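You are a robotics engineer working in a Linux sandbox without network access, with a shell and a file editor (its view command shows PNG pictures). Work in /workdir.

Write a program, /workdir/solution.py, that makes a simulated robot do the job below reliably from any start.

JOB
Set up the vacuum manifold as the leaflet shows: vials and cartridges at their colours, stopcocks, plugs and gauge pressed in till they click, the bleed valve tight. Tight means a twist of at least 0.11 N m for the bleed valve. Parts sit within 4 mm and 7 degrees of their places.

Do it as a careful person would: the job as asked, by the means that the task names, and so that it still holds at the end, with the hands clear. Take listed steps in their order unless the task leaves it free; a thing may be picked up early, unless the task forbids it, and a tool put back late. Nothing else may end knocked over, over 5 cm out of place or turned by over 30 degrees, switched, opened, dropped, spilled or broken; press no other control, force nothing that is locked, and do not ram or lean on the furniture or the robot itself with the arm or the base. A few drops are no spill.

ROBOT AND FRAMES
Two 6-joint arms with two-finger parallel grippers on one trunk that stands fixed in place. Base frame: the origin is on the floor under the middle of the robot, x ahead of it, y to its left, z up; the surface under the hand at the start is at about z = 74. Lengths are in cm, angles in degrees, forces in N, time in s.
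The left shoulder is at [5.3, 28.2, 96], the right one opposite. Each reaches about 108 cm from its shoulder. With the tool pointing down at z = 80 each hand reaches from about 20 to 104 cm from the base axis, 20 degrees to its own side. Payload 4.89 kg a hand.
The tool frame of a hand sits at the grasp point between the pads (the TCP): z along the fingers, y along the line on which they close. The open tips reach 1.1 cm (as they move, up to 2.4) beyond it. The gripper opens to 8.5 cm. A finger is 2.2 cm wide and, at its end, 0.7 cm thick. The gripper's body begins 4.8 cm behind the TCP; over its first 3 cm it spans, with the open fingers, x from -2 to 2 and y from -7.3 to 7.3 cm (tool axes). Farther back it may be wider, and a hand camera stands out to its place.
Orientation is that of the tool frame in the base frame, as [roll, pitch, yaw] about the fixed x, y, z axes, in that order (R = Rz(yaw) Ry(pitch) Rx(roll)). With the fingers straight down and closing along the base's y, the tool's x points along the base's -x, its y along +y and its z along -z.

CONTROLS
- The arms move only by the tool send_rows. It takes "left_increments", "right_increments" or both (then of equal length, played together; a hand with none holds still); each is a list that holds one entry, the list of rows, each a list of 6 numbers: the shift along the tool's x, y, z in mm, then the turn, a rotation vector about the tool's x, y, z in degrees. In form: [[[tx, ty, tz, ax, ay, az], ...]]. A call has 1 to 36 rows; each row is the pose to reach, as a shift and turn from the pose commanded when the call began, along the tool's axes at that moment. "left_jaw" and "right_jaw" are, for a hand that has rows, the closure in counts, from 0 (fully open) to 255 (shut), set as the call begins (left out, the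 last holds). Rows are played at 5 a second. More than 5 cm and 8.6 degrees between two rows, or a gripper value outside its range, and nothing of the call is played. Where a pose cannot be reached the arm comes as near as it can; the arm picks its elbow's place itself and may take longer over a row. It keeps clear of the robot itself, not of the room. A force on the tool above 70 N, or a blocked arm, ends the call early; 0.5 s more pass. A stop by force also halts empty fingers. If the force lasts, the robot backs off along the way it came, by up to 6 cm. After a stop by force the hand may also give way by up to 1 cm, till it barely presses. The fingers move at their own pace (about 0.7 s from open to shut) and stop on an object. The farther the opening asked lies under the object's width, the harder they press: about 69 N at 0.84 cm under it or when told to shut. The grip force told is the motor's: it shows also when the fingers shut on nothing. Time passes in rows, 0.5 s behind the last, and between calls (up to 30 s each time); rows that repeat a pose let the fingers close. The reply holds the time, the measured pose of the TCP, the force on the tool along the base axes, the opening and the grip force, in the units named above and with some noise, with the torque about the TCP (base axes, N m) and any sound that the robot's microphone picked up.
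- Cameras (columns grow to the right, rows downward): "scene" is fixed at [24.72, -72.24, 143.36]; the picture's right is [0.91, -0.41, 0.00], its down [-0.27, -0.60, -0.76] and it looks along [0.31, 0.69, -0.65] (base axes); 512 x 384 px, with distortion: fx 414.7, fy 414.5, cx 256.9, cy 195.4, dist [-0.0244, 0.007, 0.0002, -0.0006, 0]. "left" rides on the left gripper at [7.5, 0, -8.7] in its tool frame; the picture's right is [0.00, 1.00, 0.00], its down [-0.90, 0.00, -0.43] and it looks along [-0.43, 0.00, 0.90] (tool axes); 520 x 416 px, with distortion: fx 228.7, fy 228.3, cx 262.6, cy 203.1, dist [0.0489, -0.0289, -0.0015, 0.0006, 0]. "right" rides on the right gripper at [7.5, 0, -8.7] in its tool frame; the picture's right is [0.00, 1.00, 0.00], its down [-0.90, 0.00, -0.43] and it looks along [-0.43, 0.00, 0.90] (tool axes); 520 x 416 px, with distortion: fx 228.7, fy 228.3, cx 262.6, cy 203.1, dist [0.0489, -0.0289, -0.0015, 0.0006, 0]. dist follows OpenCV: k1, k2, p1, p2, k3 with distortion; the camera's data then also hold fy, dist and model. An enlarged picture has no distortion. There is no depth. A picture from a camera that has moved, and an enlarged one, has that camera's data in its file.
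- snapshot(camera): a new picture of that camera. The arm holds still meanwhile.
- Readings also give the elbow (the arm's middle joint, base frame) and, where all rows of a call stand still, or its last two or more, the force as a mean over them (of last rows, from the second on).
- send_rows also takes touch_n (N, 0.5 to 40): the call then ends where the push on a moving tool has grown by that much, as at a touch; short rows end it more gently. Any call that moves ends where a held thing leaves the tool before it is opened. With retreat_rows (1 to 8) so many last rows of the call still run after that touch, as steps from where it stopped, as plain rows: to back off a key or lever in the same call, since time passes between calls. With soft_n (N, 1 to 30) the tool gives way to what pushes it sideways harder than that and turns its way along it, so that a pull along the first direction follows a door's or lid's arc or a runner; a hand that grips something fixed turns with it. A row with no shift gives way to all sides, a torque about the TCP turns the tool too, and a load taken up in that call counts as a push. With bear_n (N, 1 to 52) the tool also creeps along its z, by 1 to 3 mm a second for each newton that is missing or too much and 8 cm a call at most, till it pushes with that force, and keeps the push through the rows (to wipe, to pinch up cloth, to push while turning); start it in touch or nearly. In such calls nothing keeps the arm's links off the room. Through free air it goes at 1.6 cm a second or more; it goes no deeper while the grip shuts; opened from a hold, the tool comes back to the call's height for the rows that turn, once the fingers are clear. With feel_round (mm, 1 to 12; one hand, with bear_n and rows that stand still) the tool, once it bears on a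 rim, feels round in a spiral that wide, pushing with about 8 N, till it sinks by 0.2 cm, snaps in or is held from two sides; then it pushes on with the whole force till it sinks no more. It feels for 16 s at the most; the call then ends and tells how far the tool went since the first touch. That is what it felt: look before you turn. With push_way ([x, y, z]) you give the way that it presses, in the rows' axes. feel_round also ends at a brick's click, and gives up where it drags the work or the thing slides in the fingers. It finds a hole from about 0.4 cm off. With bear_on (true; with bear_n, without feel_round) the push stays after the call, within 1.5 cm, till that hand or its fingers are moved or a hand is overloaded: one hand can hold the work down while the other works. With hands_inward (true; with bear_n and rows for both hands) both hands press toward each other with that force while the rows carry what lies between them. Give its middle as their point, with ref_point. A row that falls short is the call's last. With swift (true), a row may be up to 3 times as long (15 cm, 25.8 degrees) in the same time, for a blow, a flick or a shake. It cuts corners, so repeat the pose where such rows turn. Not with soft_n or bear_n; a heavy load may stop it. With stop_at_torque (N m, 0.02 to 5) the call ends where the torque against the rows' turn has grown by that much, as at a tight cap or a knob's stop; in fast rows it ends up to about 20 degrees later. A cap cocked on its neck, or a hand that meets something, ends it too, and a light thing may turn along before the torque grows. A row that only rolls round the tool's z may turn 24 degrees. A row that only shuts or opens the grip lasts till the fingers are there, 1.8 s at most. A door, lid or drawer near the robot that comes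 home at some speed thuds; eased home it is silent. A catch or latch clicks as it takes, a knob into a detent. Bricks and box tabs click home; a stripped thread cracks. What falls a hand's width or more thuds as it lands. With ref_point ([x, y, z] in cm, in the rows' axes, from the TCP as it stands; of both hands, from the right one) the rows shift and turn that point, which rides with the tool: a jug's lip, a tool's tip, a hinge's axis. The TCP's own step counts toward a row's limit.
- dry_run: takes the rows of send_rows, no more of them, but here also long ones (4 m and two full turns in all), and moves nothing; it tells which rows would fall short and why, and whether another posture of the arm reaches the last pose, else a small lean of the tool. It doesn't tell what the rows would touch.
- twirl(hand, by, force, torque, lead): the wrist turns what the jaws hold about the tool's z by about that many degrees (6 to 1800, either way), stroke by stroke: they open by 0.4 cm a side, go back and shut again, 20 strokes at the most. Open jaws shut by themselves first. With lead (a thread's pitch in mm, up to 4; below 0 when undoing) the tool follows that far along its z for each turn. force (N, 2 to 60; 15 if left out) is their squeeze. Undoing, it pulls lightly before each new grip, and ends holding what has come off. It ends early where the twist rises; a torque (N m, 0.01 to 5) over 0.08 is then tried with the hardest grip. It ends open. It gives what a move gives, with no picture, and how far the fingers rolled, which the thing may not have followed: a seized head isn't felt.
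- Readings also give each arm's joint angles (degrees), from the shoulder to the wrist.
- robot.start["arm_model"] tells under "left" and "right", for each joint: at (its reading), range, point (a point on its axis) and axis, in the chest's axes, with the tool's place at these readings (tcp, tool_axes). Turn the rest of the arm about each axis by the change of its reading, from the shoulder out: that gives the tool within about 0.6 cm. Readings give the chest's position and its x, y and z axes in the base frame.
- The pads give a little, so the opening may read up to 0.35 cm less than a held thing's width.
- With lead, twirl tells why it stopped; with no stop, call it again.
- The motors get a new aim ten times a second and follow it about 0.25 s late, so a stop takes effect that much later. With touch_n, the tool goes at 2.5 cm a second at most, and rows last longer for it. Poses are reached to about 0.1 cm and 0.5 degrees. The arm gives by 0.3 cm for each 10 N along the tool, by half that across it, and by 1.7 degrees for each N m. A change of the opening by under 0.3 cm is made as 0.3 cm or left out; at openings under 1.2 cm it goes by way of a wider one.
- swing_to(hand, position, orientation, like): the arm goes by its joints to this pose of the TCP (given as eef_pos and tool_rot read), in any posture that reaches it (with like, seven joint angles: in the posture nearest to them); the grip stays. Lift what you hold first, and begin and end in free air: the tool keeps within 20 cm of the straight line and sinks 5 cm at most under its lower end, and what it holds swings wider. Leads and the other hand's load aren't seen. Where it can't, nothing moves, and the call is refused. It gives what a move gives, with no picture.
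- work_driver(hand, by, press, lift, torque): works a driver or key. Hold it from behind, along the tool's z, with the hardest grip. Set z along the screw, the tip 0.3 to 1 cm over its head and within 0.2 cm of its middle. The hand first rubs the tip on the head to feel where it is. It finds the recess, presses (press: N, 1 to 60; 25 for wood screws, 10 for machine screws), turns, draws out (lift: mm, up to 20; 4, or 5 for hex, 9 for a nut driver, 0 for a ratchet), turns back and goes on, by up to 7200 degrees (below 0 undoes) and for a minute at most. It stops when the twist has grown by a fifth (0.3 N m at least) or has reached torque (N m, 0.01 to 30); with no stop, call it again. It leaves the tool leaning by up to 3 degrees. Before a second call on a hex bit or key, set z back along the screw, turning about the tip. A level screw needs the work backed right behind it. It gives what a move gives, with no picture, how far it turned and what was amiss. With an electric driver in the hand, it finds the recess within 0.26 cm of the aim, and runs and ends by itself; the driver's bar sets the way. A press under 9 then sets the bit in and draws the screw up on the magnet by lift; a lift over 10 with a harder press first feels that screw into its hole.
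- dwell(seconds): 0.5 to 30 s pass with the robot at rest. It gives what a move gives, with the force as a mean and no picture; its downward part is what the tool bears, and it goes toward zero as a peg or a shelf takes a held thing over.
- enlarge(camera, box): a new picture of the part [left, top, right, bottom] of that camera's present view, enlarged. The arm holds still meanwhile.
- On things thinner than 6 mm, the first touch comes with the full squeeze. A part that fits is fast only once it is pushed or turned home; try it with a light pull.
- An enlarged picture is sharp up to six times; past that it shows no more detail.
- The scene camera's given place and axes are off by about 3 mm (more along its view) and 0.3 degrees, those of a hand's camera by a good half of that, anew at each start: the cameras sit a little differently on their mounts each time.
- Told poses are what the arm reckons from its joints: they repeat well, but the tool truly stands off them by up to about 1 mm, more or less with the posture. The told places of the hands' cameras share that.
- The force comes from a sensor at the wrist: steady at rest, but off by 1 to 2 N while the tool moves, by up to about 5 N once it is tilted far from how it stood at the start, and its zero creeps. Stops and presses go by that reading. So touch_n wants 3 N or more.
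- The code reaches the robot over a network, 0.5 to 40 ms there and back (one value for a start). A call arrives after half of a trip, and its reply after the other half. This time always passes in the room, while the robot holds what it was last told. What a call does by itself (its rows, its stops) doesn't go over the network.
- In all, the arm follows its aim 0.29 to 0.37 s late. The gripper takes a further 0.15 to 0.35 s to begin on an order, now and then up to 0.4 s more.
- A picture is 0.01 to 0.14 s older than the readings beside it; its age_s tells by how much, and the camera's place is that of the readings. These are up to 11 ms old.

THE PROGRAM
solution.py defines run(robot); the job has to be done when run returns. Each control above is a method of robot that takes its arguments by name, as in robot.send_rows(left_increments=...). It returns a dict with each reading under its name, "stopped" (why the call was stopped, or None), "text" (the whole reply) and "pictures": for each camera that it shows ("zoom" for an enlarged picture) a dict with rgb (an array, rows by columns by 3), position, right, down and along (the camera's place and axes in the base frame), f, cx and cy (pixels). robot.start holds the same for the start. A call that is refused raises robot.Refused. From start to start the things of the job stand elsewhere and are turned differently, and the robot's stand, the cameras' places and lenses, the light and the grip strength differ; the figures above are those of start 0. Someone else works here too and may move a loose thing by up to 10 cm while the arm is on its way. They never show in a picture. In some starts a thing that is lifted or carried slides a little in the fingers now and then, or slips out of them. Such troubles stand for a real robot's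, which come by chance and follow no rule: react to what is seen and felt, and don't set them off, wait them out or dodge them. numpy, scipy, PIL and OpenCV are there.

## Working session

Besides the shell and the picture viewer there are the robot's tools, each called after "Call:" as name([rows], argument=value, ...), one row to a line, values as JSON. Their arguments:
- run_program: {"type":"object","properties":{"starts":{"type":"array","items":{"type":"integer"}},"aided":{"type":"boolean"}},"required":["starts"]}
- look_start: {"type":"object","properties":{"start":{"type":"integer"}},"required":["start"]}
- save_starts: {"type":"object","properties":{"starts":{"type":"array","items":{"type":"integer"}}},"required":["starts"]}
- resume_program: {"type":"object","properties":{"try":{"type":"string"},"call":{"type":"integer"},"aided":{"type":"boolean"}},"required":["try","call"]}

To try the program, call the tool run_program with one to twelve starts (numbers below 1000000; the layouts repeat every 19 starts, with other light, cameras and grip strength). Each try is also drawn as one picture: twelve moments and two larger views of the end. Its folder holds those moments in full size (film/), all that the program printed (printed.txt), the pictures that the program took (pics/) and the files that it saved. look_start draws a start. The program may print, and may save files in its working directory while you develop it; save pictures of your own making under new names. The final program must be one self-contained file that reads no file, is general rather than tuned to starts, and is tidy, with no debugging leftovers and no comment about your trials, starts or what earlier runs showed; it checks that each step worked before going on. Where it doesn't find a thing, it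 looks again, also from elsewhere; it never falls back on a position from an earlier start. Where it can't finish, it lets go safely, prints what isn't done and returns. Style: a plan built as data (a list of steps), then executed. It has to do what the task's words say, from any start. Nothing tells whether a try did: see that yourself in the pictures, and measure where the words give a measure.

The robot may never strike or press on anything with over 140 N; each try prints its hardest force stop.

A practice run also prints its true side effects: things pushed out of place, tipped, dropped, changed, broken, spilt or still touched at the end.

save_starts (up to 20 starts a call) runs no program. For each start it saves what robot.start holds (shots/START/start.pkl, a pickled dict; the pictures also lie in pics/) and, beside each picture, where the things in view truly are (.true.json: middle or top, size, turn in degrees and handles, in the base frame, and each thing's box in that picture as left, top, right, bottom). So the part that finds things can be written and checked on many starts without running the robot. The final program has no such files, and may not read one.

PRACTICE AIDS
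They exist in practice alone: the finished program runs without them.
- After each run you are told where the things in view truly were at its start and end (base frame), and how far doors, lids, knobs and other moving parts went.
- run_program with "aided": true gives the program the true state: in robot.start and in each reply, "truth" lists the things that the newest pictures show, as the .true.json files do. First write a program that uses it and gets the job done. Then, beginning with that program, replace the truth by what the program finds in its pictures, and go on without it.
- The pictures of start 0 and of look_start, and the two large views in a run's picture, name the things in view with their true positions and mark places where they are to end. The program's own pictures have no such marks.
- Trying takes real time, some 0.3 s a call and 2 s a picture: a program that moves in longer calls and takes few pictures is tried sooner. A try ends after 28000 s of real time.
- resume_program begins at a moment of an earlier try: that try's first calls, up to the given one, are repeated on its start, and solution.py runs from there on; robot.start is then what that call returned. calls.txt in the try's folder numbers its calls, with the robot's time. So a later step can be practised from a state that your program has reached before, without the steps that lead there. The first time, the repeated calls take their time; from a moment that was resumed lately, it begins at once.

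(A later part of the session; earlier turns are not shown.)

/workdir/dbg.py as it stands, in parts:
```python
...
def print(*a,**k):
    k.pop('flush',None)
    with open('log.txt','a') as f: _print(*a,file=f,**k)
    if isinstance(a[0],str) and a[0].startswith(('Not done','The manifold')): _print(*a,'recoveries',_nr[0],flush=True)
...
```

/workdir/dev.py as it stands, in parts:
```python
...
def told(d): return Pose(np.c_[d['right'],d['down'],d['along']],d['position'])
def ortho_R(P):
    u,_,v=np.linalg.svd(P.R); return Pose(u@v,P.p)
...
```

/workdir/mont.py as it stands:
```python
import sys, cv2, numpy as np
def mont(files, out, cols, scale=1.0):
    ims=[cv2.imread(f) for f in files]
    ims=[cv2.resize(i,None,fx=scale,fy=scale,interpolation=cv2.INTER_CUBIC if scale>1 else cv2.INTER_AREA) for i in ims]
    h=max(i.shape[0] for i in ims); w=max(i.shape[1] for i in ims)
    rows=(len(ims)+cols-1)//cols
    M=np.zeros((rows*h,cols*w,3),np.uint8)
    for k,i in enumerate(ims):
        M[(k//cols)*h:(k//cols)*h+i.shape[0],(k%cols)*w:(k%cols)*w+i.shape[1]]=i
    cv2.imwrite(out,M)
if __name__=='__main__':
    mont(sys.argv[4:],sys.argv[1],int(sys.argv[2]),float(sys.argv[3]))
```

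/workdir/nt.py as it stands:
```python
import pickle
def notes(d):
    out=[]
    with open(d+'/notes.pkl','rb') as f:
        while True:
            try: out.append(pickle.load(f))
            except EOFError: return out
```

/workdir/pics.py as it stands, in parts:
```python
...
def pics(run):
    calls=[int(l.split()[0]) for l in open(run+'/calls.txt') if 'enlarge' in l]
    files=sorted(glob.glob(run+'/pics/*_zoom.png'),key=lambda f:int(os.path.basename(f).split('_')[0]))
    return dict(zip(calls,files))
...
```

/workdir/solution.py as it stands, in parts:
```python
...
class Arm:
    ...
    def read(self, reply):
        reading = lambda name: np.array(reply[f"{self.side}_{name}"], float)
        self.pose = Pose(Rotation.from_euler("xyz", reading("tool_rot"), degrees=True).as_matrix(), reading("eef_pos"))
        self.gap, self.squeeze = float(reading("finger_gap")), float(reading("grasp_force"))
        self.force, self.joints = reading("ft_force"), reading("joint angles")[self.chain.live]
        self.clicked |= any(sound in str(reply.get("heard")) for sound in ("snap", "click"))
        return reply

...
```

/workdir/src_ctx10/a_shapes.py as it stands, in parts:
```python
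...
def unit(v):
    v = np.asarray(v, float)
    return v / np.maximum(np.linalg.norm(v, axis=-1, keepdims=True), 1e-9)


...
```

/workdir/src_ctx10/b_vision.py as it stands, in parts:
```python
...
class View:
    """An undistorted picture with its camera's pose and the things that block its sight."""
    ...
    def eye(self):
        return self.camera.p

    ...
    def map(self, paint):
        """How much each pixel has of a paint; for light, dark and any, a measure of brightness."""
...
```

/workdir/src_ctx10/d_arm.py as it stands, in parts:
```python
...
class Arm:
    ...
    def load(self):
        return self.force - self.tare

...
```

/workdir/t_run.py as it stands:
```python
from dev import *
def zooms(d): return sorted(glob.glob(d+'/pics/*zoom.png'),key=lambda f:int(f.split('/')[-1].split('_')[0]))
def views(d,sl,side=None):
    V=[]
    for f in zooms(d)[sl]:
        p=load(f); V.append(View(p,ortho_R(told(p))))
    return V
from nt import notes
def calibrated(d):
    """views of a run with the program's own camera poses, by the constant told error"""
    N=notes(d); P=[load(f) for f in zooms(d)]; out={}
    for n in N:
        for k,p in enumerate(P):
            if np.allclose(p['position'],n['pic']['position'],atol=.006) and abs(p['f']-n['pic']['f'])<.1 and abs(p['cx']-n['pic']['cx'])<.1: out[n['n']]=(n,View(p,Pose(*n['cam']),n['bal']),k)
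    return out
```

Call:
run_program(starts=[143,144,145,146,147,148,149], aided=false)

```text
start 143: the program ran to its end; ended at 3596 s after 1782 calls; force stops 0; side effects: none; picture: runs/031_start143/film.png
truly, at the start (base frame, cm): vial carrier middle [40.6, 29.8, 78.3], turned -91.0 degrees; manifold lid middle [42.1, -5.9, 76.2], turned 80.0 degrees; red-banded vial middle [50.7, 25.8, 78.2], turned -94.0 degrees; red-banded cartridge middle [61.9, 28.3, 78.5], turned -90.0 degrees; yellow-banded vial middle [51.3, 34.6, 78.2], turned -94.0 degrees; yellow-banded cartridge middle [67.4, 3.8, 77.7], turned -145.0 degrees; green-banded vial middle [50.4, 21.5, 78.2], turned -94.0 degrees; green-banded cartridge middle [68.8, 20.5, 77.7], turned -32.0 degrees; blue-banded vial middle [51.0, 30.2, 78.2], turned -94.0 degrees; blue-banded cartridge middle [65.5, 12.8, 77.7], turned 31.0 degrees; luer stopcock middle [53.9, -23.9, 74.6], turned -114.0 degrees; luer stopcock middle [54.9, -36.3, 74.8], turned -32.0 degrees; luer stopcock middle [51.5, -38.2, 77.2], turned -90.0 degrees; luer stopcock middle [58.8, -46.3, 74.6], turned -153.0 degrees; blanking plug middle [42.4, -40.6, 74.7], turned 112.0 degrees; blanking plug middle [35.3, -39.6, 74.7], turned 96.0 degrees
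truly, at the end (base frame, cm): vial carrier middle [55.4, -2.5, 79.3], turned -90.0 degrees; manifold lid middle [55.2, -2.6, 85.4], turned 90.0 degrees; red-banded vial middle [55.3, 3.9, 79.2], turned 176.0 degrees; red-banded cartridge middle [61.9, 28.3, 78.5], turned -90.0 degrees; yellow-banded vial middle [55.3, 0.7, 79.2], turned -154.0 degrees; yellow-banded cartridge middle [67.4, 3.8, 77.7], turned -145.0 degrees; green-banded vial middle [55.3, -5.7, 79.2], turned -139.0 degrees; green-banded cartridge middle [68.8, 20.5, 77.7], turned -32.0 degrees; blue-banded vial middle [55.4, -8.9, 79.2], turned -124.0 degrees; blue-banded cartridge middle [65.5, 12.8, 77.7], turned 31.0 degrees; vacuum gauge middle [58.1, -19.2, 79.8], turned 133.0 degrees; bleed valve middle [52.5, -19.2, 79.7], turned 35.0 degrees; stopcock stand middle [51.8, -36.0, 75.5], turned -90.0 degrees; plug stand middle [41.3, -32.0, 75.0], turned -90.0 degrees; gauge stand middle [62.8, -34.0, 75.1], turned -90.0 degrees; vial stand middle [50.9, 28.0, 75.8], turned -94.0 degrees
Step: bleed valve
Step: gauge
Step: carrier
Step: blue vial
Step: green vial
Step: yellow vial
Step: red vial
Step: lid
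  the lid slipped out of the fingers
Step: right plug
Step: left plug
Step: stopcock at blue
Step: stopcock at green
  the stopcock slipped out of the fingers
Step: stopcock at yellow
Step: stopcock at red
  no stopcock is found
  no stopcock is found
  no stopcock is found
  no stopcock is found
  no stopcock is found
  no stopcock is found
Not done: stopcock at red, blue cartridge, green cartridge, yellow cartridge, red cartridge

start 144: the program ran to its end; ended at 1722 s after 825 calls; force stops 0; side effects: none; picture: runs/031_start144/film.png
truly, at the start (base frame, cm): vial carrier middle [48.3, 25.9, 78.3], turned 91.0 degrees; manifold lid middle [52.8, -1.7, 76.2], turned -88.0 degrees; red-banded vial middle [57.7, 27.0, 78.2], turned -104.0 degrees; red-banded cartridge middle [70.0, 31.3, 78.5], turned -95.0 degrees; yellow-banded vial middle [59.8, 35.5, 78.2], turned -104.0 degrees; yellow-banded cartridge middle [77.2, 0.8, 77.7], turned 93.0 degrees; green-banded vial middle [56.6, 22.7, 78.2], turned -104.0 degrees; green-banded cartridge middle [77.0, 35.7, 77.7], turned 41.0 degrees; blue-banded vial middle [58.8, 31.2, 78.2], turned -104.0 degrees; blue-banded cartridge middle [70.6, 15.0, 77.7], turned -27.0 degrees; luer stopcock middle [61.5, -29.4, 77.2], turned -90.0 degrees; luer stopcock middle [61.5, -33.8, 77.2], turned -90.0 degrees; luer stopcock middle [53.9, -41.7, 74.6], turned 174.0 degrees; luer stopcock middle [71.8, -53.9, 74.6], turned -18.0 degrees; blanking plug middle [52.6, -20.6, 74.7], turned 36.0 degrees; blanking plug middle [46.9, -39.7, 74.7], turned -179.0 degrees
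truly, at the end (base frame, cm): vial carrier middle [65.4, -2.5, 79.3], turned 90.0 degrees; manifold lid middle [65.3, -2.6, 85.4], turned -90.0 degrees; red-banded vial middle [65.3, 3.9, 79.2], turned 166.0 degrees; red-banded cartridge middle [65.3, 3.8, 90.9], turned -155.0 degrees; yellow-banded vial middle [65.3, 0.7, 79.2], turned -149.0 degrees; yellow-banded cartridge middle [65.3, 0.6, 90.9], turned 109.0 degrees; green-banded vial middle [65.3, -5.6, 79.2], turned 151.0 degrees; green-banded cartridge middle [65.3, -5.8, 90.9], turned -34.0 degrees; blue-banded vial middle [65.3, -8.9, 79.2], turned -119.0 degrees; blue-banded cartridge middle [65.3, -9.0, 90.9], turned -42.0 degrees; luer stopcock middle [65.0, -9.0, 85.9], turned -89.0 degrees; luer stopcock middle [65.0, -5.8, 85.9], turned -89.0 degrees; luer stopcock middle [65.0, 3.8, 85.9], turned -90.0 degrees; luer stopcock middle [65.0, 0.6, 85.9], turned -90.0 degrees; blanking plug middle [65.3, -12.2, 86.0], turned -14.0 degrees; blanking plug middle [65.3, 7.0, 86.0], turned 154.0 degrees
Step: bleed valve
Step: gauge
Step: carrier
Step: blue vial
Step: green vial
Step: yellow vial
Step: red vial
Step: lid
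Step: right plug
Step: left plug
  the fingers missed the plug
Step: stopcock at blue
Step: stopcock at green
Step: stopcock at yellow
Step: stopcock at red
Check: stopcock at blue
Check: stopcock at green
Check: stopcock at yellow
Check: stopcock at red
Step: blue cartridge
Step: green cartridge
Step: yellow cartridge
Step: red cartridge
Check: blue cartridge
Check: green cartridge
Check: yellow cartridge
Check: red cartridge
The manifold is set up.

start 145: the program ran to its end; ended at 1846 s after 883 calls; force stops 0; side effects: none; picture: runs/031_start145/film.png
truly, at the start (base frame, cm): vial carrier middle [56.5, 40.3, 78.3], turned 87.0 degrees; manifold lid middle [55.8, -10.0, 76.2], turned -89.0 degrees; red-banded vial middle [67.0, 26.0, 78.2], turned -82.0 degrees; red-banded cartridge middle [90.5, 27.4, 77.7], turned -102.0 degrees; yellow-banded vial middle [65.8, 34.7, 78.2], turned -82.0 degrees; yellow-banded cartridge middle [69.3, 17.1, 74.9], turned -80.0 degrees; green-banded vial middle [67.7, 21.7, 78.2], turned -82.0 degrees; green-banded cartridge middle [86.2, 39.8, 77.7], turned 67.0 degrees; blue-banded vial middle [66.4, 30.4, 78.2], turned -82.0 degrees; blue-banded cartridge middle [86.7, 11.2, 77.7], turned -136.0 degrees; luer stopcock middle [68.0, -22.6, 74.9], turned -104.0 degrees; luer stopcock middle [61.5, -31.5, 74.6], turned 35.0 degrees; luer stopcock middle [62.1, -41.8, 74.6], turned -135.0 degrees; luer stopcock middle [71.1, -49.8, 74.6], turned 46.0 degrees; blanking plug middle [57.9, -25.7, 74.7], turned 153.0 degrees; blanking plug middle [54.6, -36.7, 76.4], turned -91.0 degrees
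truly, at the end (base frame, cm): vial carrier middle [70.3, -2.6, 79.3], turned 90.0 degrees; manifold lid middle [70.2, -2.4, 85.4], turned -90.0 degrees; red-banded vial middle [70.2, 3.8, 79.2], turned -171.0 degrees; red-banded cartridge middle [70.3, 4.0, 90.9], turned -162.0 degrees; yellow-banded vial middle [70.2, 0.6, 79.2], turned -127.0 degrees; yellow-banded cartridge middle [70.3, 0.8, 90.9], turned -110.0 degrees; green-banded vial middle [70.2, -5.8, 79.2], turned -8.0 degrees; green-banded cartridge middle [70.2, -5.6, 90.9], turned -1.0 degrees; blue-banded vial middle [70.1, -9.0, 79.2], turned -52.0 degrees; blue-banded cartridge middle [70.2, -8.8, 90.9], turned -120.0 degrees; luer stopcock middle [69.9, 4.0, 85.9], turned -90.0 degrees; luer stopcock middle [69.9, 0.8, 85.9], turned -91.0 degrees; luer stopcock middle [69.9, -8.8, 85.9], turned -90.0 degrees; luer stopcock middle [69.9, -5.6, 85.9], turned -91.0 degrees; blanking plug middle [70.2, 7.2, 86.0], turned 180.0 degrees; blanking plug middle [70.2, -12.0, 86.0], turned -76.0 degrees
Step: bleed valve
Step: gauge
Step: carrier
  the carrier slipped out of the fingers
Step: blue vial
Step: green vial
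Step: yellow vial
Step: red vial
Step: lid
Step: right plug
Step: left plug
Step: stopcock at blue
Step: stopcock at green
Step: stopcock at yellow
Step: stopcock at red
Check: stopcock at blue
Check: stopcock at green
Check: stopcock at yellow
Check: stopcock at red
Step: blue cartridge
Step: green cartridge
Step: yellow cartridge
Step: red cartridge
Check: blue cartridge
Check: green cartridge
Check: yellow cartridge
Check: red cartridge
The manifold is set up.

start 146: the program ran to its end; ended at 2341 s after 1064 calls; force stops 0; side effects: none; picture: runs/031_start146/film.png
truly, at the start (base frame, cm): vial carrier middle [45.6, 36.8, 78.3], turned -90.0 degrees; manifold lid middle [47.9, 7.8, 76.2], turned 84.0 degrees; red-banded vial middle [57.0, 37.7, 78.2], turned -85.0 degrees; red-banded cartridge middle [79.2, 37.1, 77.7], turned 109.0 degrees; yellow-banded vial middle [56.2, 46.5, 78.2], turned -85.0 degrees; yellow-banded cartridge middle [74.9, 10.8, 77.7], turned 162.0 degrees; green-banded vial middle [57.4, 33.3, 78.2], turned -85.0 degrees; green-banded cartridge middle [84.6, 36.9, 77.7], turned 176.0 degrees; blue-banded vial middle [56.6, 42.1, 78.2], turned -85.0 degrees; blue-banded cartridge middle [65.9, 35.2, 78.5], turned -90.0 degrees; luer stopcock middle [63.2, -17.6, 74.6], turned -87.0 degrees; luer stopcock middle [54.1, -23.0, 75.1], turned -138.0 degrees; luer stopcock middle [56.5, -28.2, 77.2], turned -90.0 degrees; luer stopcock middle [46.1, -34.9, 74.6], turned -91.0 degrees; blanking plug middle [50.4, -10.0, 74.7], turned -87.0 degrees; blanking plug middle [44.7, -30.4, 74.7], turned -144.0 degrees
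truly, at the end (base frame, cm): vial carrier middle [60.2, 7.4, 79.3], turned -90.0 degrees; manifold lid middle [60.4, 7.5, 85.4], turned 90.0 degrees; red-banded vial middle [60.1, 13.8, 79.2], turned -55.0 degrees; red-banded cartridge middle [60.5, 14.0, 90.9], turned 33.0 degrees; yellow-banded vial middle [60.1, 10.5, 79.2], turned -144.0 degrees; yellow-banded cartridge middle [60.4, 10.7, 91.0], turned 177.0 degrees; green-banded vial middle [60.1, 4.1, 79.2], turned -10.0 degrees; green-banded cartridge middle [60.4, 4.3, 90.9], turned 97.0 degrees; blue-banded vial middle [60.1, 1.0, 79.2], turned -129.0 degrees; blue-banded cartridge middle [60.4, 1.1, 90.9], turned -93.0 degrees; luer stopcock middle [60.1, 4.3, 85.9], turned -90.0 degrees; luer stopcock middle [60.1, 13.9, 85.9], turned -90.0 degrees; luer stopcock middle [60.1, 1.1, 85.9], turned -89.0 degrees; luer stopcock middle [60.1, 10.7, 85.9], turned -89.0 degrees; blanking plug middle [60.4, -2.1, 86.0], turned -47.0 degrees; blanking plug middle [60.4, 17.1, 86.1], turned -86.0 degrees
Step: bleed valve
Step: gauge
Step: carrier
  the carrier is no longer where it was
Step: blue vial
Step: green vial
Step: yellow vial
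Step: red vial
Step: lid
Step: right plug
Step: left plug
  the plug slipped out of the fingers
Step: stopcock at blue
Step: stopcock at green
Step: stopcock at yellow
Step: stopcock at red
  the fingers missed the stopcock
Check: stopcock at blue
Check: stopcock at green
Check: stopcock at yellow
Check: stopcock at red
Step: blue cartridge
Step: green cartridge
Step: yellow cartridge
Step: red cartridge
Check: blue cartridge
Check: green cartridge
Check: yellow cartridge
Check: red cartridge
The manifold is set up.

start 147: the program ran to its end; ended at 1833 s after 854 calls; force stops 0; side effects: none; picture: runs/031_start147/film.png
truly, at the start (base frame, cm): vial carrier middle [39.0, 36.1, 78.3], turned -89.0 degrees; manifold lid middle [41.8, 7.4, 76.2], turned 69.0 degrees; red-banded vial middle [48.8, 34.2, 78.2], turned -93.0 degrees; red-banded cartridge middle [65.8, 37.0, 74.9], turned 101.0 degrees; yellow-banded vial middle [49.4, 43.0, 78.2], turned -93.0 degrees; yellow-banded cartridge middle [67.2, 28.6, 74.9], turned 99.0 degrees; green-banded vial middle [48.6, 29.8, 78.2], turned -93.0 degrees; green-banded cartridge middle [56.1, 50.1, 77.7], turned 31.0 degrees; blue-banded vial middle [49.1, 38.6, 78.2], turned -93.0 degrees; blue-banded cartridge middle [70.8, 33.2, 77.7], turned 103.0 degrees; luer stopcock middle [58.4, -16.3, 74.6], turned -8.0 degrees; luer stopcock middle [56.1, -24.6, 74.6], turned -2.0 degrees; luer stopcock middle [46.6, -28.7, 74.6], turned 102.0 degrees; luer stopcock middle [35.9, -36.9, 74.6], turned 56.0 degrees; blanking plug middle [42.9, -13.9, 74.7], turned 64.0 degrees; blanking plug middle [38.6, -25.0, 76.4], turned -88.0 degrees
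truly, at the end (base frame, cm): vial carrier middle [55.2, 7.5, 79.3], turned -90.0 degrees; manifold lid middle [55.3, 7.5, 85.4], turned 90.0 degrees; red-banded vial middle [55.1, 13.9, 79.2], turned -153.0 degrees; red-banded cartridge middle [55.3, 13.9, 91.0], turned 56.0 degrees; yellow-banded vial middle [55.2, 10.7, 79.2], turned -153.0 degrees; yellow-banded cartridge middle [55.3, 10.7, 90.9], turned 79.0 degrees; green-banded vial middle [55.1, 4.3, 79.2], turned -167.0 degrees; green-banded cartridge middle [55.2, 4.3, 90.9], turned -74.0 degrees; blue-banded vial middle [55.2, 1.0, 79.2], turned -123.0 degrees; blue-banded cartridge middle [55.2, 1.1, 91.0], turned 103.0 degrees; luer stopcock middle [55.0, 13.9, 86.0], turned -90.0 degrees; luer stopcock middle [55.0, 10.7, 85.9], turned -90.0 degrees; luer stopcock middle [54.9, 4.3, 85.9], turned -90.0 degrees; luer stopcock middle [54.9, 1.1, 86.0], turned -92.0 degrees; blanking plug middle [55.3, 17.1, 86.0], turned -60.0 degrees; blanking plug middle [55.2, -2.1, 86.0], turned -89.0 degrees
Step: bleed valve
Step: gauge
  the gauge slipped out of the fingers
Step: carrier
Step: blue vial
Step: green vial
Step: yellow vial
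Step: red vial
Step: lid
Step: right plug
Step: left plug
Step: stopcock at blue
Step: stopcock at green
Step: stopcock at yellow
Step: stopcock at red
Check: stopcock at blue
Check: stopcock at green
Check: stopcock at yellow
Check: stopcock at red
Step: blue cartridge
Step: green cartridge
Step: yellow cartridge
Step: red cartridge
Check: blue cartridge
Check: green cartridge
Check: yellow cartridge
Check: red cartridge
The manifold is set up.

start 148: the program ran to its end; ended at 1893 s after 927 calls; force stops 0; side effects: none; picture: runs/031_start148/film.png
truly, at the start (base frame, cm): vial carrier middle [39.6, 18.7, 78.3], turned -84.0 degrees; manifold lid middle [40.8, -8.9, 76.2], turned -83.0 degrees; red-banded vial middle [49.1, 17.6, 78.2], turned -97.0 degrees; red-banded cartridge middle [69.8, 19.9, 77.7], turned -48.0 degrees; yellow-banded vial middle [50.3, 26.3, 78.2], turned -97.0 degrees; yellow-banded cartridge middle [63.8, 3.6, 77.7], turned -102.0 degrees; green-banded vial middle [48.6, 13.2, 78.2], turned -97.0 degrees; green-banded cartridge middle [65.4, 28.5, 77.7], turned -98.0 degrees; blue-banded vial middle [49.7, 22.0, 78.2], turned -97.0 degrees; blue-banded cartridge middle [59.2, 19.4, 78.5], turned -87.0 degrees; luer stopcock middle [54.1, -29.2, 74.6], turned 45.0 degrees; luer stopcock middle [51.5, -38.8, 77.2], turned -90.0 degrees; luer stopcock middle [56.1, -43.3, 74.6], turned 146.0 degrees; luer stopcock middle [42.0, -56.0, 74.6], turned -86.0 degrees; blanking plug middle [44.3, -27.7, 74.7], turned 176.0 degrees; blanking plug middle [37.3, -28.4, 74.7], turned 29.0 degrees
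truly, at the end (base frame, cm): vial carrier middle [55.1, -7.6, 79.3], turned -90.0 degrees; manifold lid middle [55.3, -7.4, 85.4], turned -90.0 degrees; red-banded vial middle [55.1, -1.3, 79.2], turned -37.0 degrees; red-banded cartridge middle [55.3, -1.0, 90.9], turned -108.0 degrees; yellow-banded vial middle [55.1, -4.4, 79.2], turned -142.0 degrees; yellow-banded cartridge middle [55.3, -4.2, 90.9], turned -87.0 degrees; green-banded vial middle [55.1, -10.7, 79.2], turned -142.0 degrees; green-banded cartridge middle [55.3, -10.6, 91.0], turned -158.0 degrees; blue-banded vial middle [55.1, -13.9, 79.2], turned -52.0 degrees; blue-banded cartridge middle [55.3, -13.8, 90.9], turned -72.0 degrees; luer stopcock middle [55.0, -10.6, 85.9], turned -89.0 degrees; luer stopcock middle [55.0, -13.8, 85.9], turned -90.0 degrees; luer stopcock middle [55.0, -4.2, 85.9], turned -89.0 degrees; luer stopcock middle [55.0, -1.0, 85.9], turned -89.0 degrees; blanking plug middle [55.3, 2.2, 86.0], turned -102.0 degrees; blanking plug middle [55.3, -17.0, 86.1], turned -32.0 degrees
Step: bleed valve
Step: gauge
Step: carrier
Step: blue vial
Step: green vial
Step: yellow vial
Step: red vial
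Step: lid
Step: right plug
Step: left plug
  the plug has slid too far in the fingers
Step: stopcock at blue
Step: stopcock at green
Step: stopcock at yellow
Step: stopcock at red
Check: stopcock at blue
Check: stopcock at green
Check: stopcock at yellow
Check: stopcock at red
Step: blue cartridge
Step: green cartridge
Step: yellow cartridge
Step: red cartridge
Check: blue cartridge
Check: green cartridge
Check: yellow cartridge
Check: red cartridge
The manifold is set up.

start 149: the program ran to its end; ended at 2119 s after 1025 calls; force stops 0; side effects: none; picture: runs/031_start149/film.png
truly, at the start (base frame, cm): vial carrier middle [38.5, 28.8, 78.3], turned -95.0 degrees; manifold lid middle [42.7, -1.7, 76.3], turned -67.0 degrees; red-banded vial middle [48.6, 21.6, 78.2], turned -90.0 degrees; red-banded cartridge middle [56.2, 26.0, 77.7], turned 33.0 degrees; yellow-banded vial middle [48.6, 30.4, 78.2], turned -90.0 degrees; yellow-banded cartridge middle [63.7, 12.5, 77.7], turned 77.0 degrees; green-banded vial middle [48.6, 17.2, 78.2], turned -90.0 degrees; green-banded cartridge middle [63.1, 45.6, 77.7], turned -30.0 degrees; blue-banded vial middle [48.6, 26.0, 78.2], turned -90.0 degrees; blue-banded cartridge middle [75.2, 16.3, 77.7], turned 128.0 degrees; luer stopcock middle [49.1, -18.2, 74.6], turned 180.0 degrees; luer stopcock middle [46.2, -24.4, 74.6], turned 104.0 degrees; luer stopcock middle [55.4, -37.8, 74.6], turned 132.0 degrees; luer stopcock middle [42.7, -41.8, 74.6], turned 53.0 degrees; blanking plug middle [38.6, -21.6, 74.7], turned 91.0 degrees; blanking plug middle [35.5, -36.1, 74.7], turned -79.0 degrees
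truly, at the end (base frame, cm): vial carrier middle [55.3, -2.5, 79.3], turned -91.0 degrees; manifold lid middle [55.4, -2.5, 85.4], turned -90.0 degrees; red-banded vial middle [55.3, 3.9, 79.2], turned 123.0 degrees; red-banded cartridge middle [55.4, 4.0, 90.9], turned 34.0 degrees; yellow-banded vial middle [55.3, 0.8, 79.2], turned -136.0 degrees; yellow-banded cartridge middle [55.3, 0.7, 90.9], turned 91.0 degrees; green-banded vial middle [55.2, -5.6, 79.2], turned -16.0 degrees; green-banded cartridge middle [55.3, -5.7, 91.0], turned -119.0 degrees; blue-banded vial middle [55.1, -8.9, 79.2], turned -60.0 degrees; blue-banded cartridge middle [55.4, -8.8, 90.9], turned 143.0 degrees; luer stopcock middle [55.1, 3.9, 85.9], turned -90.0 degrees; luer stopcock middle [55.1, -5.7, 85.9], turned -90.0 degrees; luer stopcock middle [55.1, 0.7, 85.9], turned -90.0 degrees; luer stopcock middle [55.1, -8.9, 85.9], turned -92.0 degrees; blanking plug middle [55.3, 7.1, 86.0], turned 179.0 degrees; blanking plug middle [55.4, -12.1, 86.1], turned 0.0 degrees
Step: bleed valve
Step: gauge
Step: carrier
Step: blue vial
Step: green vial
Step: yellow vial
Step: red vial
  the red vial slipped out of the fingers
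Step: lid
Step: right plug
Step: left plug
Step: stopcock at blue
Step: stopcock at green
  the stopcock slipped out of the fingers
Step: stopcock at yellow
Step: stopcock at red
Check: stopcock at blue
Check: stopcock at green
Check: stopcock at yellow
Check: stopcock at red
Step: blue cartridge
Step: green cartridge
Step: yellow cartridge
Step: red cartridge
  the red cartridge slipped out of the fingers
Check: blue cartridge
Check: green cartridge
Check: yellow cartridge
Check: red cartridge
The manifold is set up.
```

View /workdir/runs/031_start143/film.png

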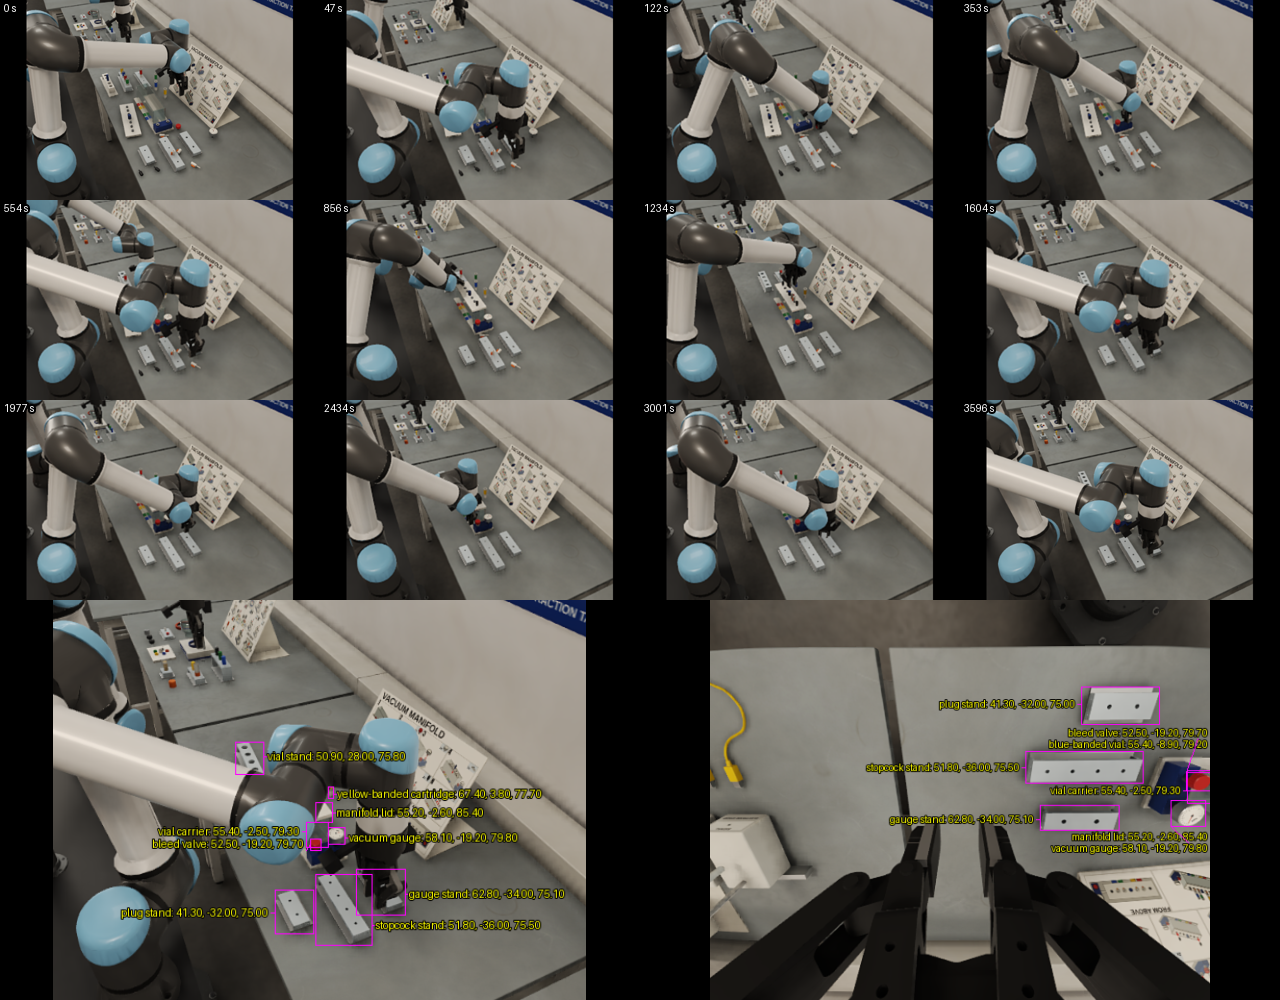

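```bash
cd /workdir && cmp solution.py v/final_030.py && ls runs/031_start143 runs/031_start143/film && ls runs/031_start143/pics | grep -c png && cat pics.py
```

```text
runs/031_start143:
calls.txt
film
film.png
pics
printed.txt
solution.py

runs/031_start143/film:
00_0s.png
01_47s.png
02_122s.png
03_353s.png
04_554s.png
05_856s.png
06_1234s.png
07_1604s.png
08_1977s.png
09_2434s.png
10_3001s.png
11_3596s.png
664
import sys,glob,os
from mont import mont
def pics(run):
    calls=[int(l.split()[0]) for l in open(run+'/calls.txt') if 'enlarge' in l]
    files=sorted(glob.glob(run+'/pics/*_zoom.png'),key=lambda f:int(os.path.basename(f).split('_')[0]))
    return dict(zip(calls,files))
if __name__=='__main__':
    d=pics(sys.argv[1]); a,b=map(int,sys.argv[2:4]); cols=int(sys.argv[4]); sc=float(sys.argv[5])
    sel=[c for c in d if a<=c<=b]; print(sel); print([os.path.basename(d[c]) for c in sel])
    mont([d[c] for c in sel],'v/m.png',cols,sc)
```

```bash
cd /workdir && python3 - <<'E'
import json,numpy as np
from pics import pics
d=pics('runs/031_start143'); T={int(l.split()[0]):float(l.split()[1]) for l in open('runs/031_start143/calls.txt') if l.split()[0].isdigit()}
for c,f in d.items():
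    if 860<T[c]<1420:
        j=json.load(open(f.replace('.png','.json'))); print(c,int(T[c]),np.round(j['position']).astype(int).tolist(),int(j['f']),end=' | ')
E
```

```text
403 867 [53, -2, 105] 521 | 405 869 [44, 7, 105] 636 | 407 876 [50, -47, 97] 373 | 409 878 [41, -38, 97] 459 | 411 881 [50, -29, 97] 369 | 413 883 [52, -33, 97] 424 | 415 885 [43, -24, 97] 510 | 417 887 [52, -15, 103] 545 | 419 894 [44, -38, 95] 956 | 425 906 [48, -9, 103] 962 | 426 906 [48, -9, 103] 435 | 444 933 [53, -18, 105] 524 | 446 936 [44, -9, 105] 637 | 448 971 [53, -32, 90] 860 | 456 986 [38, -25, 87] 823 | 465 1002 [40, -27, 97] 425 | 467 1004 [31, -18, 97] 510 | 469 1007 [40, -9, 97] 420 | 471 1014 [30, -7, 83] 917 | 481 1034 [40, -22, 107] 381 | 483 1037 [31, -13, 107] 386 | 485 1039 [40, -4, 107] 379 | 488 1044 [30, -23, 107] 386 | 490 1050 [54, -19, 107] 387 | 492 1057 [30, -3, 107] 385 | 494 1067 [53, -45, 97] 420 | 496 1070 [53, -27, 97] 416 | 498 1076 [67, -30, 97] 530 | 500 1112 [60, -49, 92] 868 | 508 1131 [42, -18, 90] 835 | 519 1149 [40, -27, 97] 418 | 521 1152 [31, -18, 97] 510 | 523 1154 [40, -9, 97] 416 | 525 1159 [53, -15, 102] 373 | 528 1163 [44, -6, 102] 406 | 530 1165 [53, 3, 102] 369 | 533 1173 [42, -26, 91] 918 | 541 1190 [55, 8, 94] 901 | 542 1190 [55, 8, 94] 387 | 564 1226 [54, -15, 105] 523 | 566 1228 [44, -6, 105] 636 | 568 1234 [57, -13, 104] 962 | 577 1258 [53, -15, 105] 523 | 579 1261 [44, -6, 105] 634 | 581 1272 [62, -32, 91] 911 | 589 1290 [46, 11, 94] 892 | 590 1290 [46, 11, 94] 387 | 610 1322 [53, -8, 105] 522 | 612 1324 [44, 1, 105] 636 | 614 1328 [52, 7, 104] 962 | 623 1351 [53, -8, 105] 522 | 625 1354 [44, 1, 105] 633 | 628 1360 [41, -54, 113] 463 | 630 1362 [55, -54, 113] 463 | 632 1364 [69, -54, 113] 463 | 634 1366 [82, -54, 113] 463 | 636 1369 [82, -34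, 113] 463 | 638 1371 [69, -34, 113] 463 | 640 1373 [55, -34, 113] 463 | 642 1375 [41, -34, 113] 463 | 644 1377 [41, -14, 113] 463 | 646 1379 [55, -14, 113] 463 | 648 1381 [69, -14, 113] 463 | 652 1391 [41, 54, 113] 463 | 654 1393 [55, 54, 113] 463 | 656 1396 [68, 54, 113] 463 | 658 1398 [82, 54, 113] 463 | 660 1400 [82, 34, 113] 463 | 662 1402 [69, 34, 113] 463 | 664 1404 [55, 34, 113] 463 | 666 1406 [40, 34, 113] 463 | 668 1408 [41, 14, 113] 463 | 670 1410 [55, 14, 113] 463 | 672 1412 [69, 14, 113] 463 | 
```

```bash
cd /workdir && python3 pics.py runs/031_start143 465 498 4 0.6
```

```text
[465, 467, 469, 471, 481, 483, 485, 488, 490, 492, 494, 496, 498]
['507_zoom.png', '509_zoom.png', '511_zoom.png', '513_zoom.png', '524_zoom.png', '526_zoom.png', '528_zoom.png', '531_zoom.png', '533_zoom.png', '535_zoom.png', '537_zoom.png', '539_zoom.png', '541_zoom.png']
```

View /workdir/v/m.png

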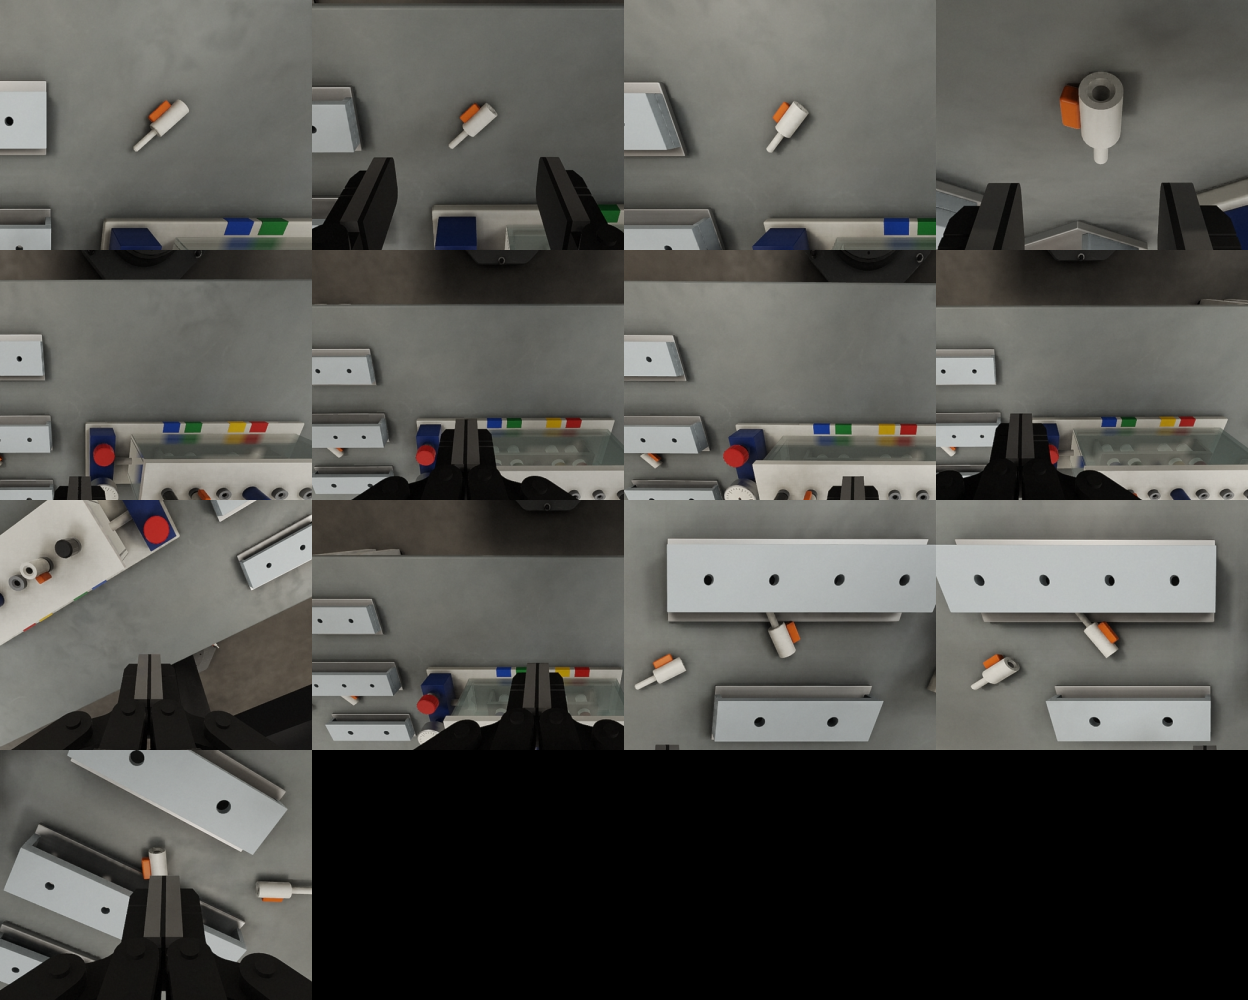

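```bash
cd /workdir && cat > t_or.py <<'E'
from t_run import *
from pics import pics
d=pics('runs/031_start143'); out=[]
for c,f in d.items():
    if not 480<c<1000: continue
    p=load(f); v=View(p,ortho_R(told(p))); m=(v.map('orange')>.3).astype(np.uint8)
    n,lab,st,ce=cv2.connectedComponentsWithStats(m)
    for k in range(1,n):
        if st[k,4]<8: continue
        ray=v.camera.R@unit(np.r_[(ce[k]-v.centre)/v.f,1])
        at=lambda z: v.eye+ray*(z-v.eye[2])/ray[2]
        if any(np.linalg.norm(at(86.2)[:2]-[54.3,y])<2.2 for y in(-9,-5.8,.6)): continue
        if c<600 and min(np.linalg.norm(at(74.8)[:2]-q) for q in([55.5,-36],[58,-46.5],[42,-18]))<3: continue
        out.append((c,at(74.8)[:2].round().astype(int).tolist(),int(st[k,4])))
import collections
C=collections.defaultdict(list)
for c,p,a in out: C[(p[0]//4*4,p[1]//4*4)].append((c,a))
for k in sorted(C): print(k,len(C[k]),sorted(C[k],key=lambda x:-x[1])[:3],end=' | ')
E
python3 t_or.py | cut -c1-3500; grep -h "side eff" runs/026_start123/*.txt runs/026_start124/*.txt | head
```

```text
(48, 0) 1 [(492, 18)] | (52, -16) 2 [(833, 16), (642, 13)] | (52, 0) 19 [(612, 716), (625, 692), (579, 668)] | (52, 4) 21 [(625, 222), (579, 208), (612, 200)] | (56, -16) 1 [(642, 10)] | (60, -76) 2 [(541, 5827), (542, 1024)] | (60, 32) 2 [(763, 23), (952, 9)] | (64, -8) 1 [(566, 79)] | (64, 0) 1 [(612, 521)] | (64, 4) 1 [(698, 39)] | (64, 28) 2 [(904, 33), (715, 17)] | (64, 32) 2 [(952, 17), (763, 12)] | (68, 4) 3 [(528, 30), (566, 13), (566, 9)] | (72, 4) 3 [(579, 17), (579, 11), (566, 9)] | (76, -24) 4 [(827, 16), (636, 13), (636, 13)] | (76, -20) 17 [(876, 32), (827, 29), (684, 28)] | (76, -16) 3 [(636, 14), (827, 12), (831, 10)] | (76, -12) 3 [(727, 9), (670, 8), (861, 8)] | (76, -8) 7 [(725, 33), (670, 31), (861, 26)]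 | (76, -4) 18 [(890, 23), (744, 18), (888, 16)] | (76, 0) 4 [(715, 18), (904, 17), (672, 11)] | (76, 4) 36 [(766, 28), (954, 28), (672, 27)] | (76, 8) 17 [(727, 34), (916, 31), (727, 26)] | (80, -24) 17 [(590, 24), (684, 22), (876, 22)] | (80, -20) 23 [(684, 23), (876, 23), (684, 22)] | (80, -16) 2 [(638, 15), (829, 12)] | (80, -12) 3 [(916, 24), (727, 22), (589, 10)] | (80, -8) 32 [(698, 33), (698, 32), (698, 30)] | (80, -4) 13 [(648, 20), (839, 19), (839, 19)] | (80, 4) 4 [(670, 12), (944, 9), (754, 8)] | (84, -32) 2 [(589, 24), (589, 22)] | (84, -28) 3 [(589, 27), (754, 14), (944, 13)] | (84, -24) 3 [(636, 44), (827, 34), (589, 29)] | (84, -20) 8 [(839, 39), (648, 34), (636, 32)] | (84, -16) 7 [(890, 50), (698, 49), (636, 21)] | (84, -12) 4 [(916, 63), (727, 59), (648, 31)] | (84, -8) 8 [(684, 60), (890, 56), (876, 55)] | (84, -4) 6 [(916, 47), (698, 46), (727, 45)] | (84, 0) 6 [(672, 55), (863, 49), (839, 32)] | (84, 4) 11 [(916, 99), (727, 97), (890, 76)] | (84, 8) 6 [(727, 14), (916, 13), (698, 9)] | (84, 12) 4 [(916, 80), (727, 79), (890, 75)] | (88, -316) 1 [(542, 16)] | (88, -32) 2 [(648, 36), (839, 32)] | (88, -28) 4 [(684, 68), (876, 60), (648, 9)] | (88, -24) 10 [(636, 69), (827, 68), (698, 59)] | (88, -20) 6 [(638, 33), (829, 31), (829, 9)] | (88, -16) 3 [(684, 50), (876, 41), (590, 10)] | (88, -12) 2 [(590, 12), (590, 11)] | (88, -8) 4 [(727, 15), (916, 10), (727, 8)] | (88, -4) 1 [(890, 8)] | (88, 0) 1 [(839, 8)] | (88, 4) 2 [(863, 52), (672, 51)] | (88, 12) 4 [(727, 95), (916, 92), (916, 13)] | (88, 16) 2 [(890, 73), (698, 69)] | (92, -32) 4 [(648, 19), (839, 19), (648, 18)] | (92, -28) 8 [(648, 21), (839, 20), (648, 18)] | (92, -20) 9 [(636, 103), (827, 92), (638, 21)] | (92, -16) 4 [(638, 23), (829, 16), (638, 15)] | (100, -48) 2 [(589, 5920), (590, 1031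)] | (104, -332) 1 [(590, 97)] | (112, -24) 1 [(590, 15)] | (116, -44) 1 [(589, 67)] | (116, -36) 2 [(589, 32), (590, 11)] | (116, -16) 1 [(590, 20)] | 
```

```bash
cd /workdir && cmp solution.py v/final_030.py && echo same && wc -l solution.py && python3 lint.py; python3 -c "import ast;ast.parse(open('solution.py').read());print('parses')"; grep -nE "open\(|pickle|truth|imwrite|imread|np\.load|np\.save" solution.py | head -20
```

```text
same
2193 solution.py
unused arg rests bench
unused arg rests part
unused arg rests goal
unused arg back_off bench
unused def run
[]
['            print(f"  {trouble}")', '            print(f"  {trouble}")', '        print("Not done: the manifold isn\'t found, so nothing is set up.")', '        print("Check:" if step.label in bench.placed else "Step:", step.label)', '    print("Not done: " + ", ".join(left) if left else "The manifold is set up.")']
parses
```

```bash
cd /workdir && ls -t | head -30; sed -n 1,40p solution.py; tail -60 solution.py
```

```text
t_or.py
runs
src_ctx10
v
__pycache__
solution.py
lint.py
src
shots
src_ctx9
src_ctx8
src_ctx7
src_ctx6
src_ctx5
src_ctx4
src_ctx3
pics
start0
t_s1.py
t_fuzz.py
t_roll.py
sl.py
st2.py
e.py
t_hold.py
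st.py
t_vial2.py
pics.py
t_vial.py
"""Sets up the vacuum manifold with two arms, by the leaflet's steps.

Things are found by fitting the outlines of simple shape models to pictures of
the hand cameras. Lengths are in cm, angles in degrees, forces in N.
"""
import functools
import itertools
from collections import namedtuple

import cv2
import numpy as np
from scipy import ndimage
from scipy.spatial.transform import Rotation

# ---------------------------------------------------------------- geometry

X, Y, Z = np.eye(3)
TABLE = 74.0


def unit(v):
    v = np.asarray(v, float)
    return v / np.maximum(np.linalg.norm(v, axis=-1, keepdims=True), 1e-9)


def turn(axis, degrees):
    return Rotation.from_rotvec(unit(axis) * np.radians(degrees)).as_matrix()


def angle(a, b):
    return float(np.degrees(np.arccos(np.clip(unit(a) @ unit(b), -1, 1))))


def heading(v):
    return float(np.degrees(np.arctan2(v[1], v[0])))


def wrap(degrees):
    return (degrees + 180) % 360 - 180



def back_off(bench, arm):
    if arm.held:
        arm.dropped, arm.held = arm.part, None
    if arm.squeeze > 5 and arm.gap > 0.25:
        arm.grip(min(arm.gap + 0.8, OPEN))
    if arm.pose.p[2] < TABLE + 26:
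        arm.follow([backed(arm.pose, 3), backed(arm.pose, 3).moved(3 * Z)], pace=0.5, touch_n=15)


def recover(bench):
    """Frees the hands after trouble: what is still held is put back where it came from, and all is to be measured anew."""
    for arm, measure in itertools.product(bench.arms.values(), (carry_back, put_down, back_off)):
        try:
            measure(bench, arm)
        except (Trouble, bench.robot.Refused) as trouble:
            print(f"  {trouble}")
        if arm.dropped:
            bench.last_seen[arm.dropped.name], arm.dropped = arm.dropped.middle, None
    for thing in bench.things():
        thing.looked_at_by = None


def persist(bench, action, *arguments):
    """Repeats an action till it tells that it is done, and recovers from trouble; tells whether it got done."""
    troubles = 0
    for _ in range(16):
        try:
            if action(bench, *arguments):
                return True
        except (Trouble, bench.robot.Refused) as trouble:
            print(f"  {trouble}")
            recover(bench)
            troubles += 1
            if troubles == 6:
                break
    return False


def clear_away(bench):
    for arm in bench.arms.values():
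        bench.park(arm)
    return True


def run(robot):
    bench = Bench(robot)
    if not persist(bench, Bench.survey):
        print("Not done: the manifold isn't found, so nothing is set up.")
        return
    plan = build_plan(bench.strip)
    for step in plan:
        print("Check:" if step.label in bench.placed else "Step:", step.label)
        bench.doubt(step.label)
        if not persist(bench, attempt, step):
            break
    persist(bench, clear_away)
    left = [label for label in dict.fromkeys(step.label for step in plan) if label not in bench.placed]
    print("Not done: " + ", ".join(left) if left else "The manifold is set up.")
```

```bash
cd /workdir && ls -t runs | head -16; for d in $(ls -t runs | head -14); do echo "== $d"; ls runs/$d | head -8; done 2>/dev/null | head -80
```

```text
031_start143
031_start146
031_start149
031_start147
031_start145
031_start148
031_start144
030_start138
030_start140
030_start142
030_start139
030_start141
029_start131
029_start134
029_start135
029_start137
== 031_start143
calls.txt
film
film.png
pics
printed.txt
solution.py
== 031_start146
calls.txt
film
film.png
pics
printed.txt
solution.py
== 031_start149
calls.txt
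film
film.png
pics
printed.txt
solution.py
== 031_start147
calls.txt
film
film.png
pics
printed.txt
solution.py
== 031_start145
calls.txt
film
film.png
pics
printed.txt
solution.py
== 031_start148
calls.txt
film
film.png
pics
printed.txt
solution.py
== 031_start144
calls.txt
film
film.png
pics
printed.txt
solution.py
== 030_start138
calls.txt
film
film.png
pics
printed.txt
solution.py
== 030_start140
calls.txt
film
film.png
pics
printed.txt
solution.py
== 030_start142
calls.txt
film
film.png
pics
printed.txt
solution.py
== 030_start139
calls.txt
film
film.png
pics
printed.txt
solution.py
== 030_start141
calls.txt
film
```

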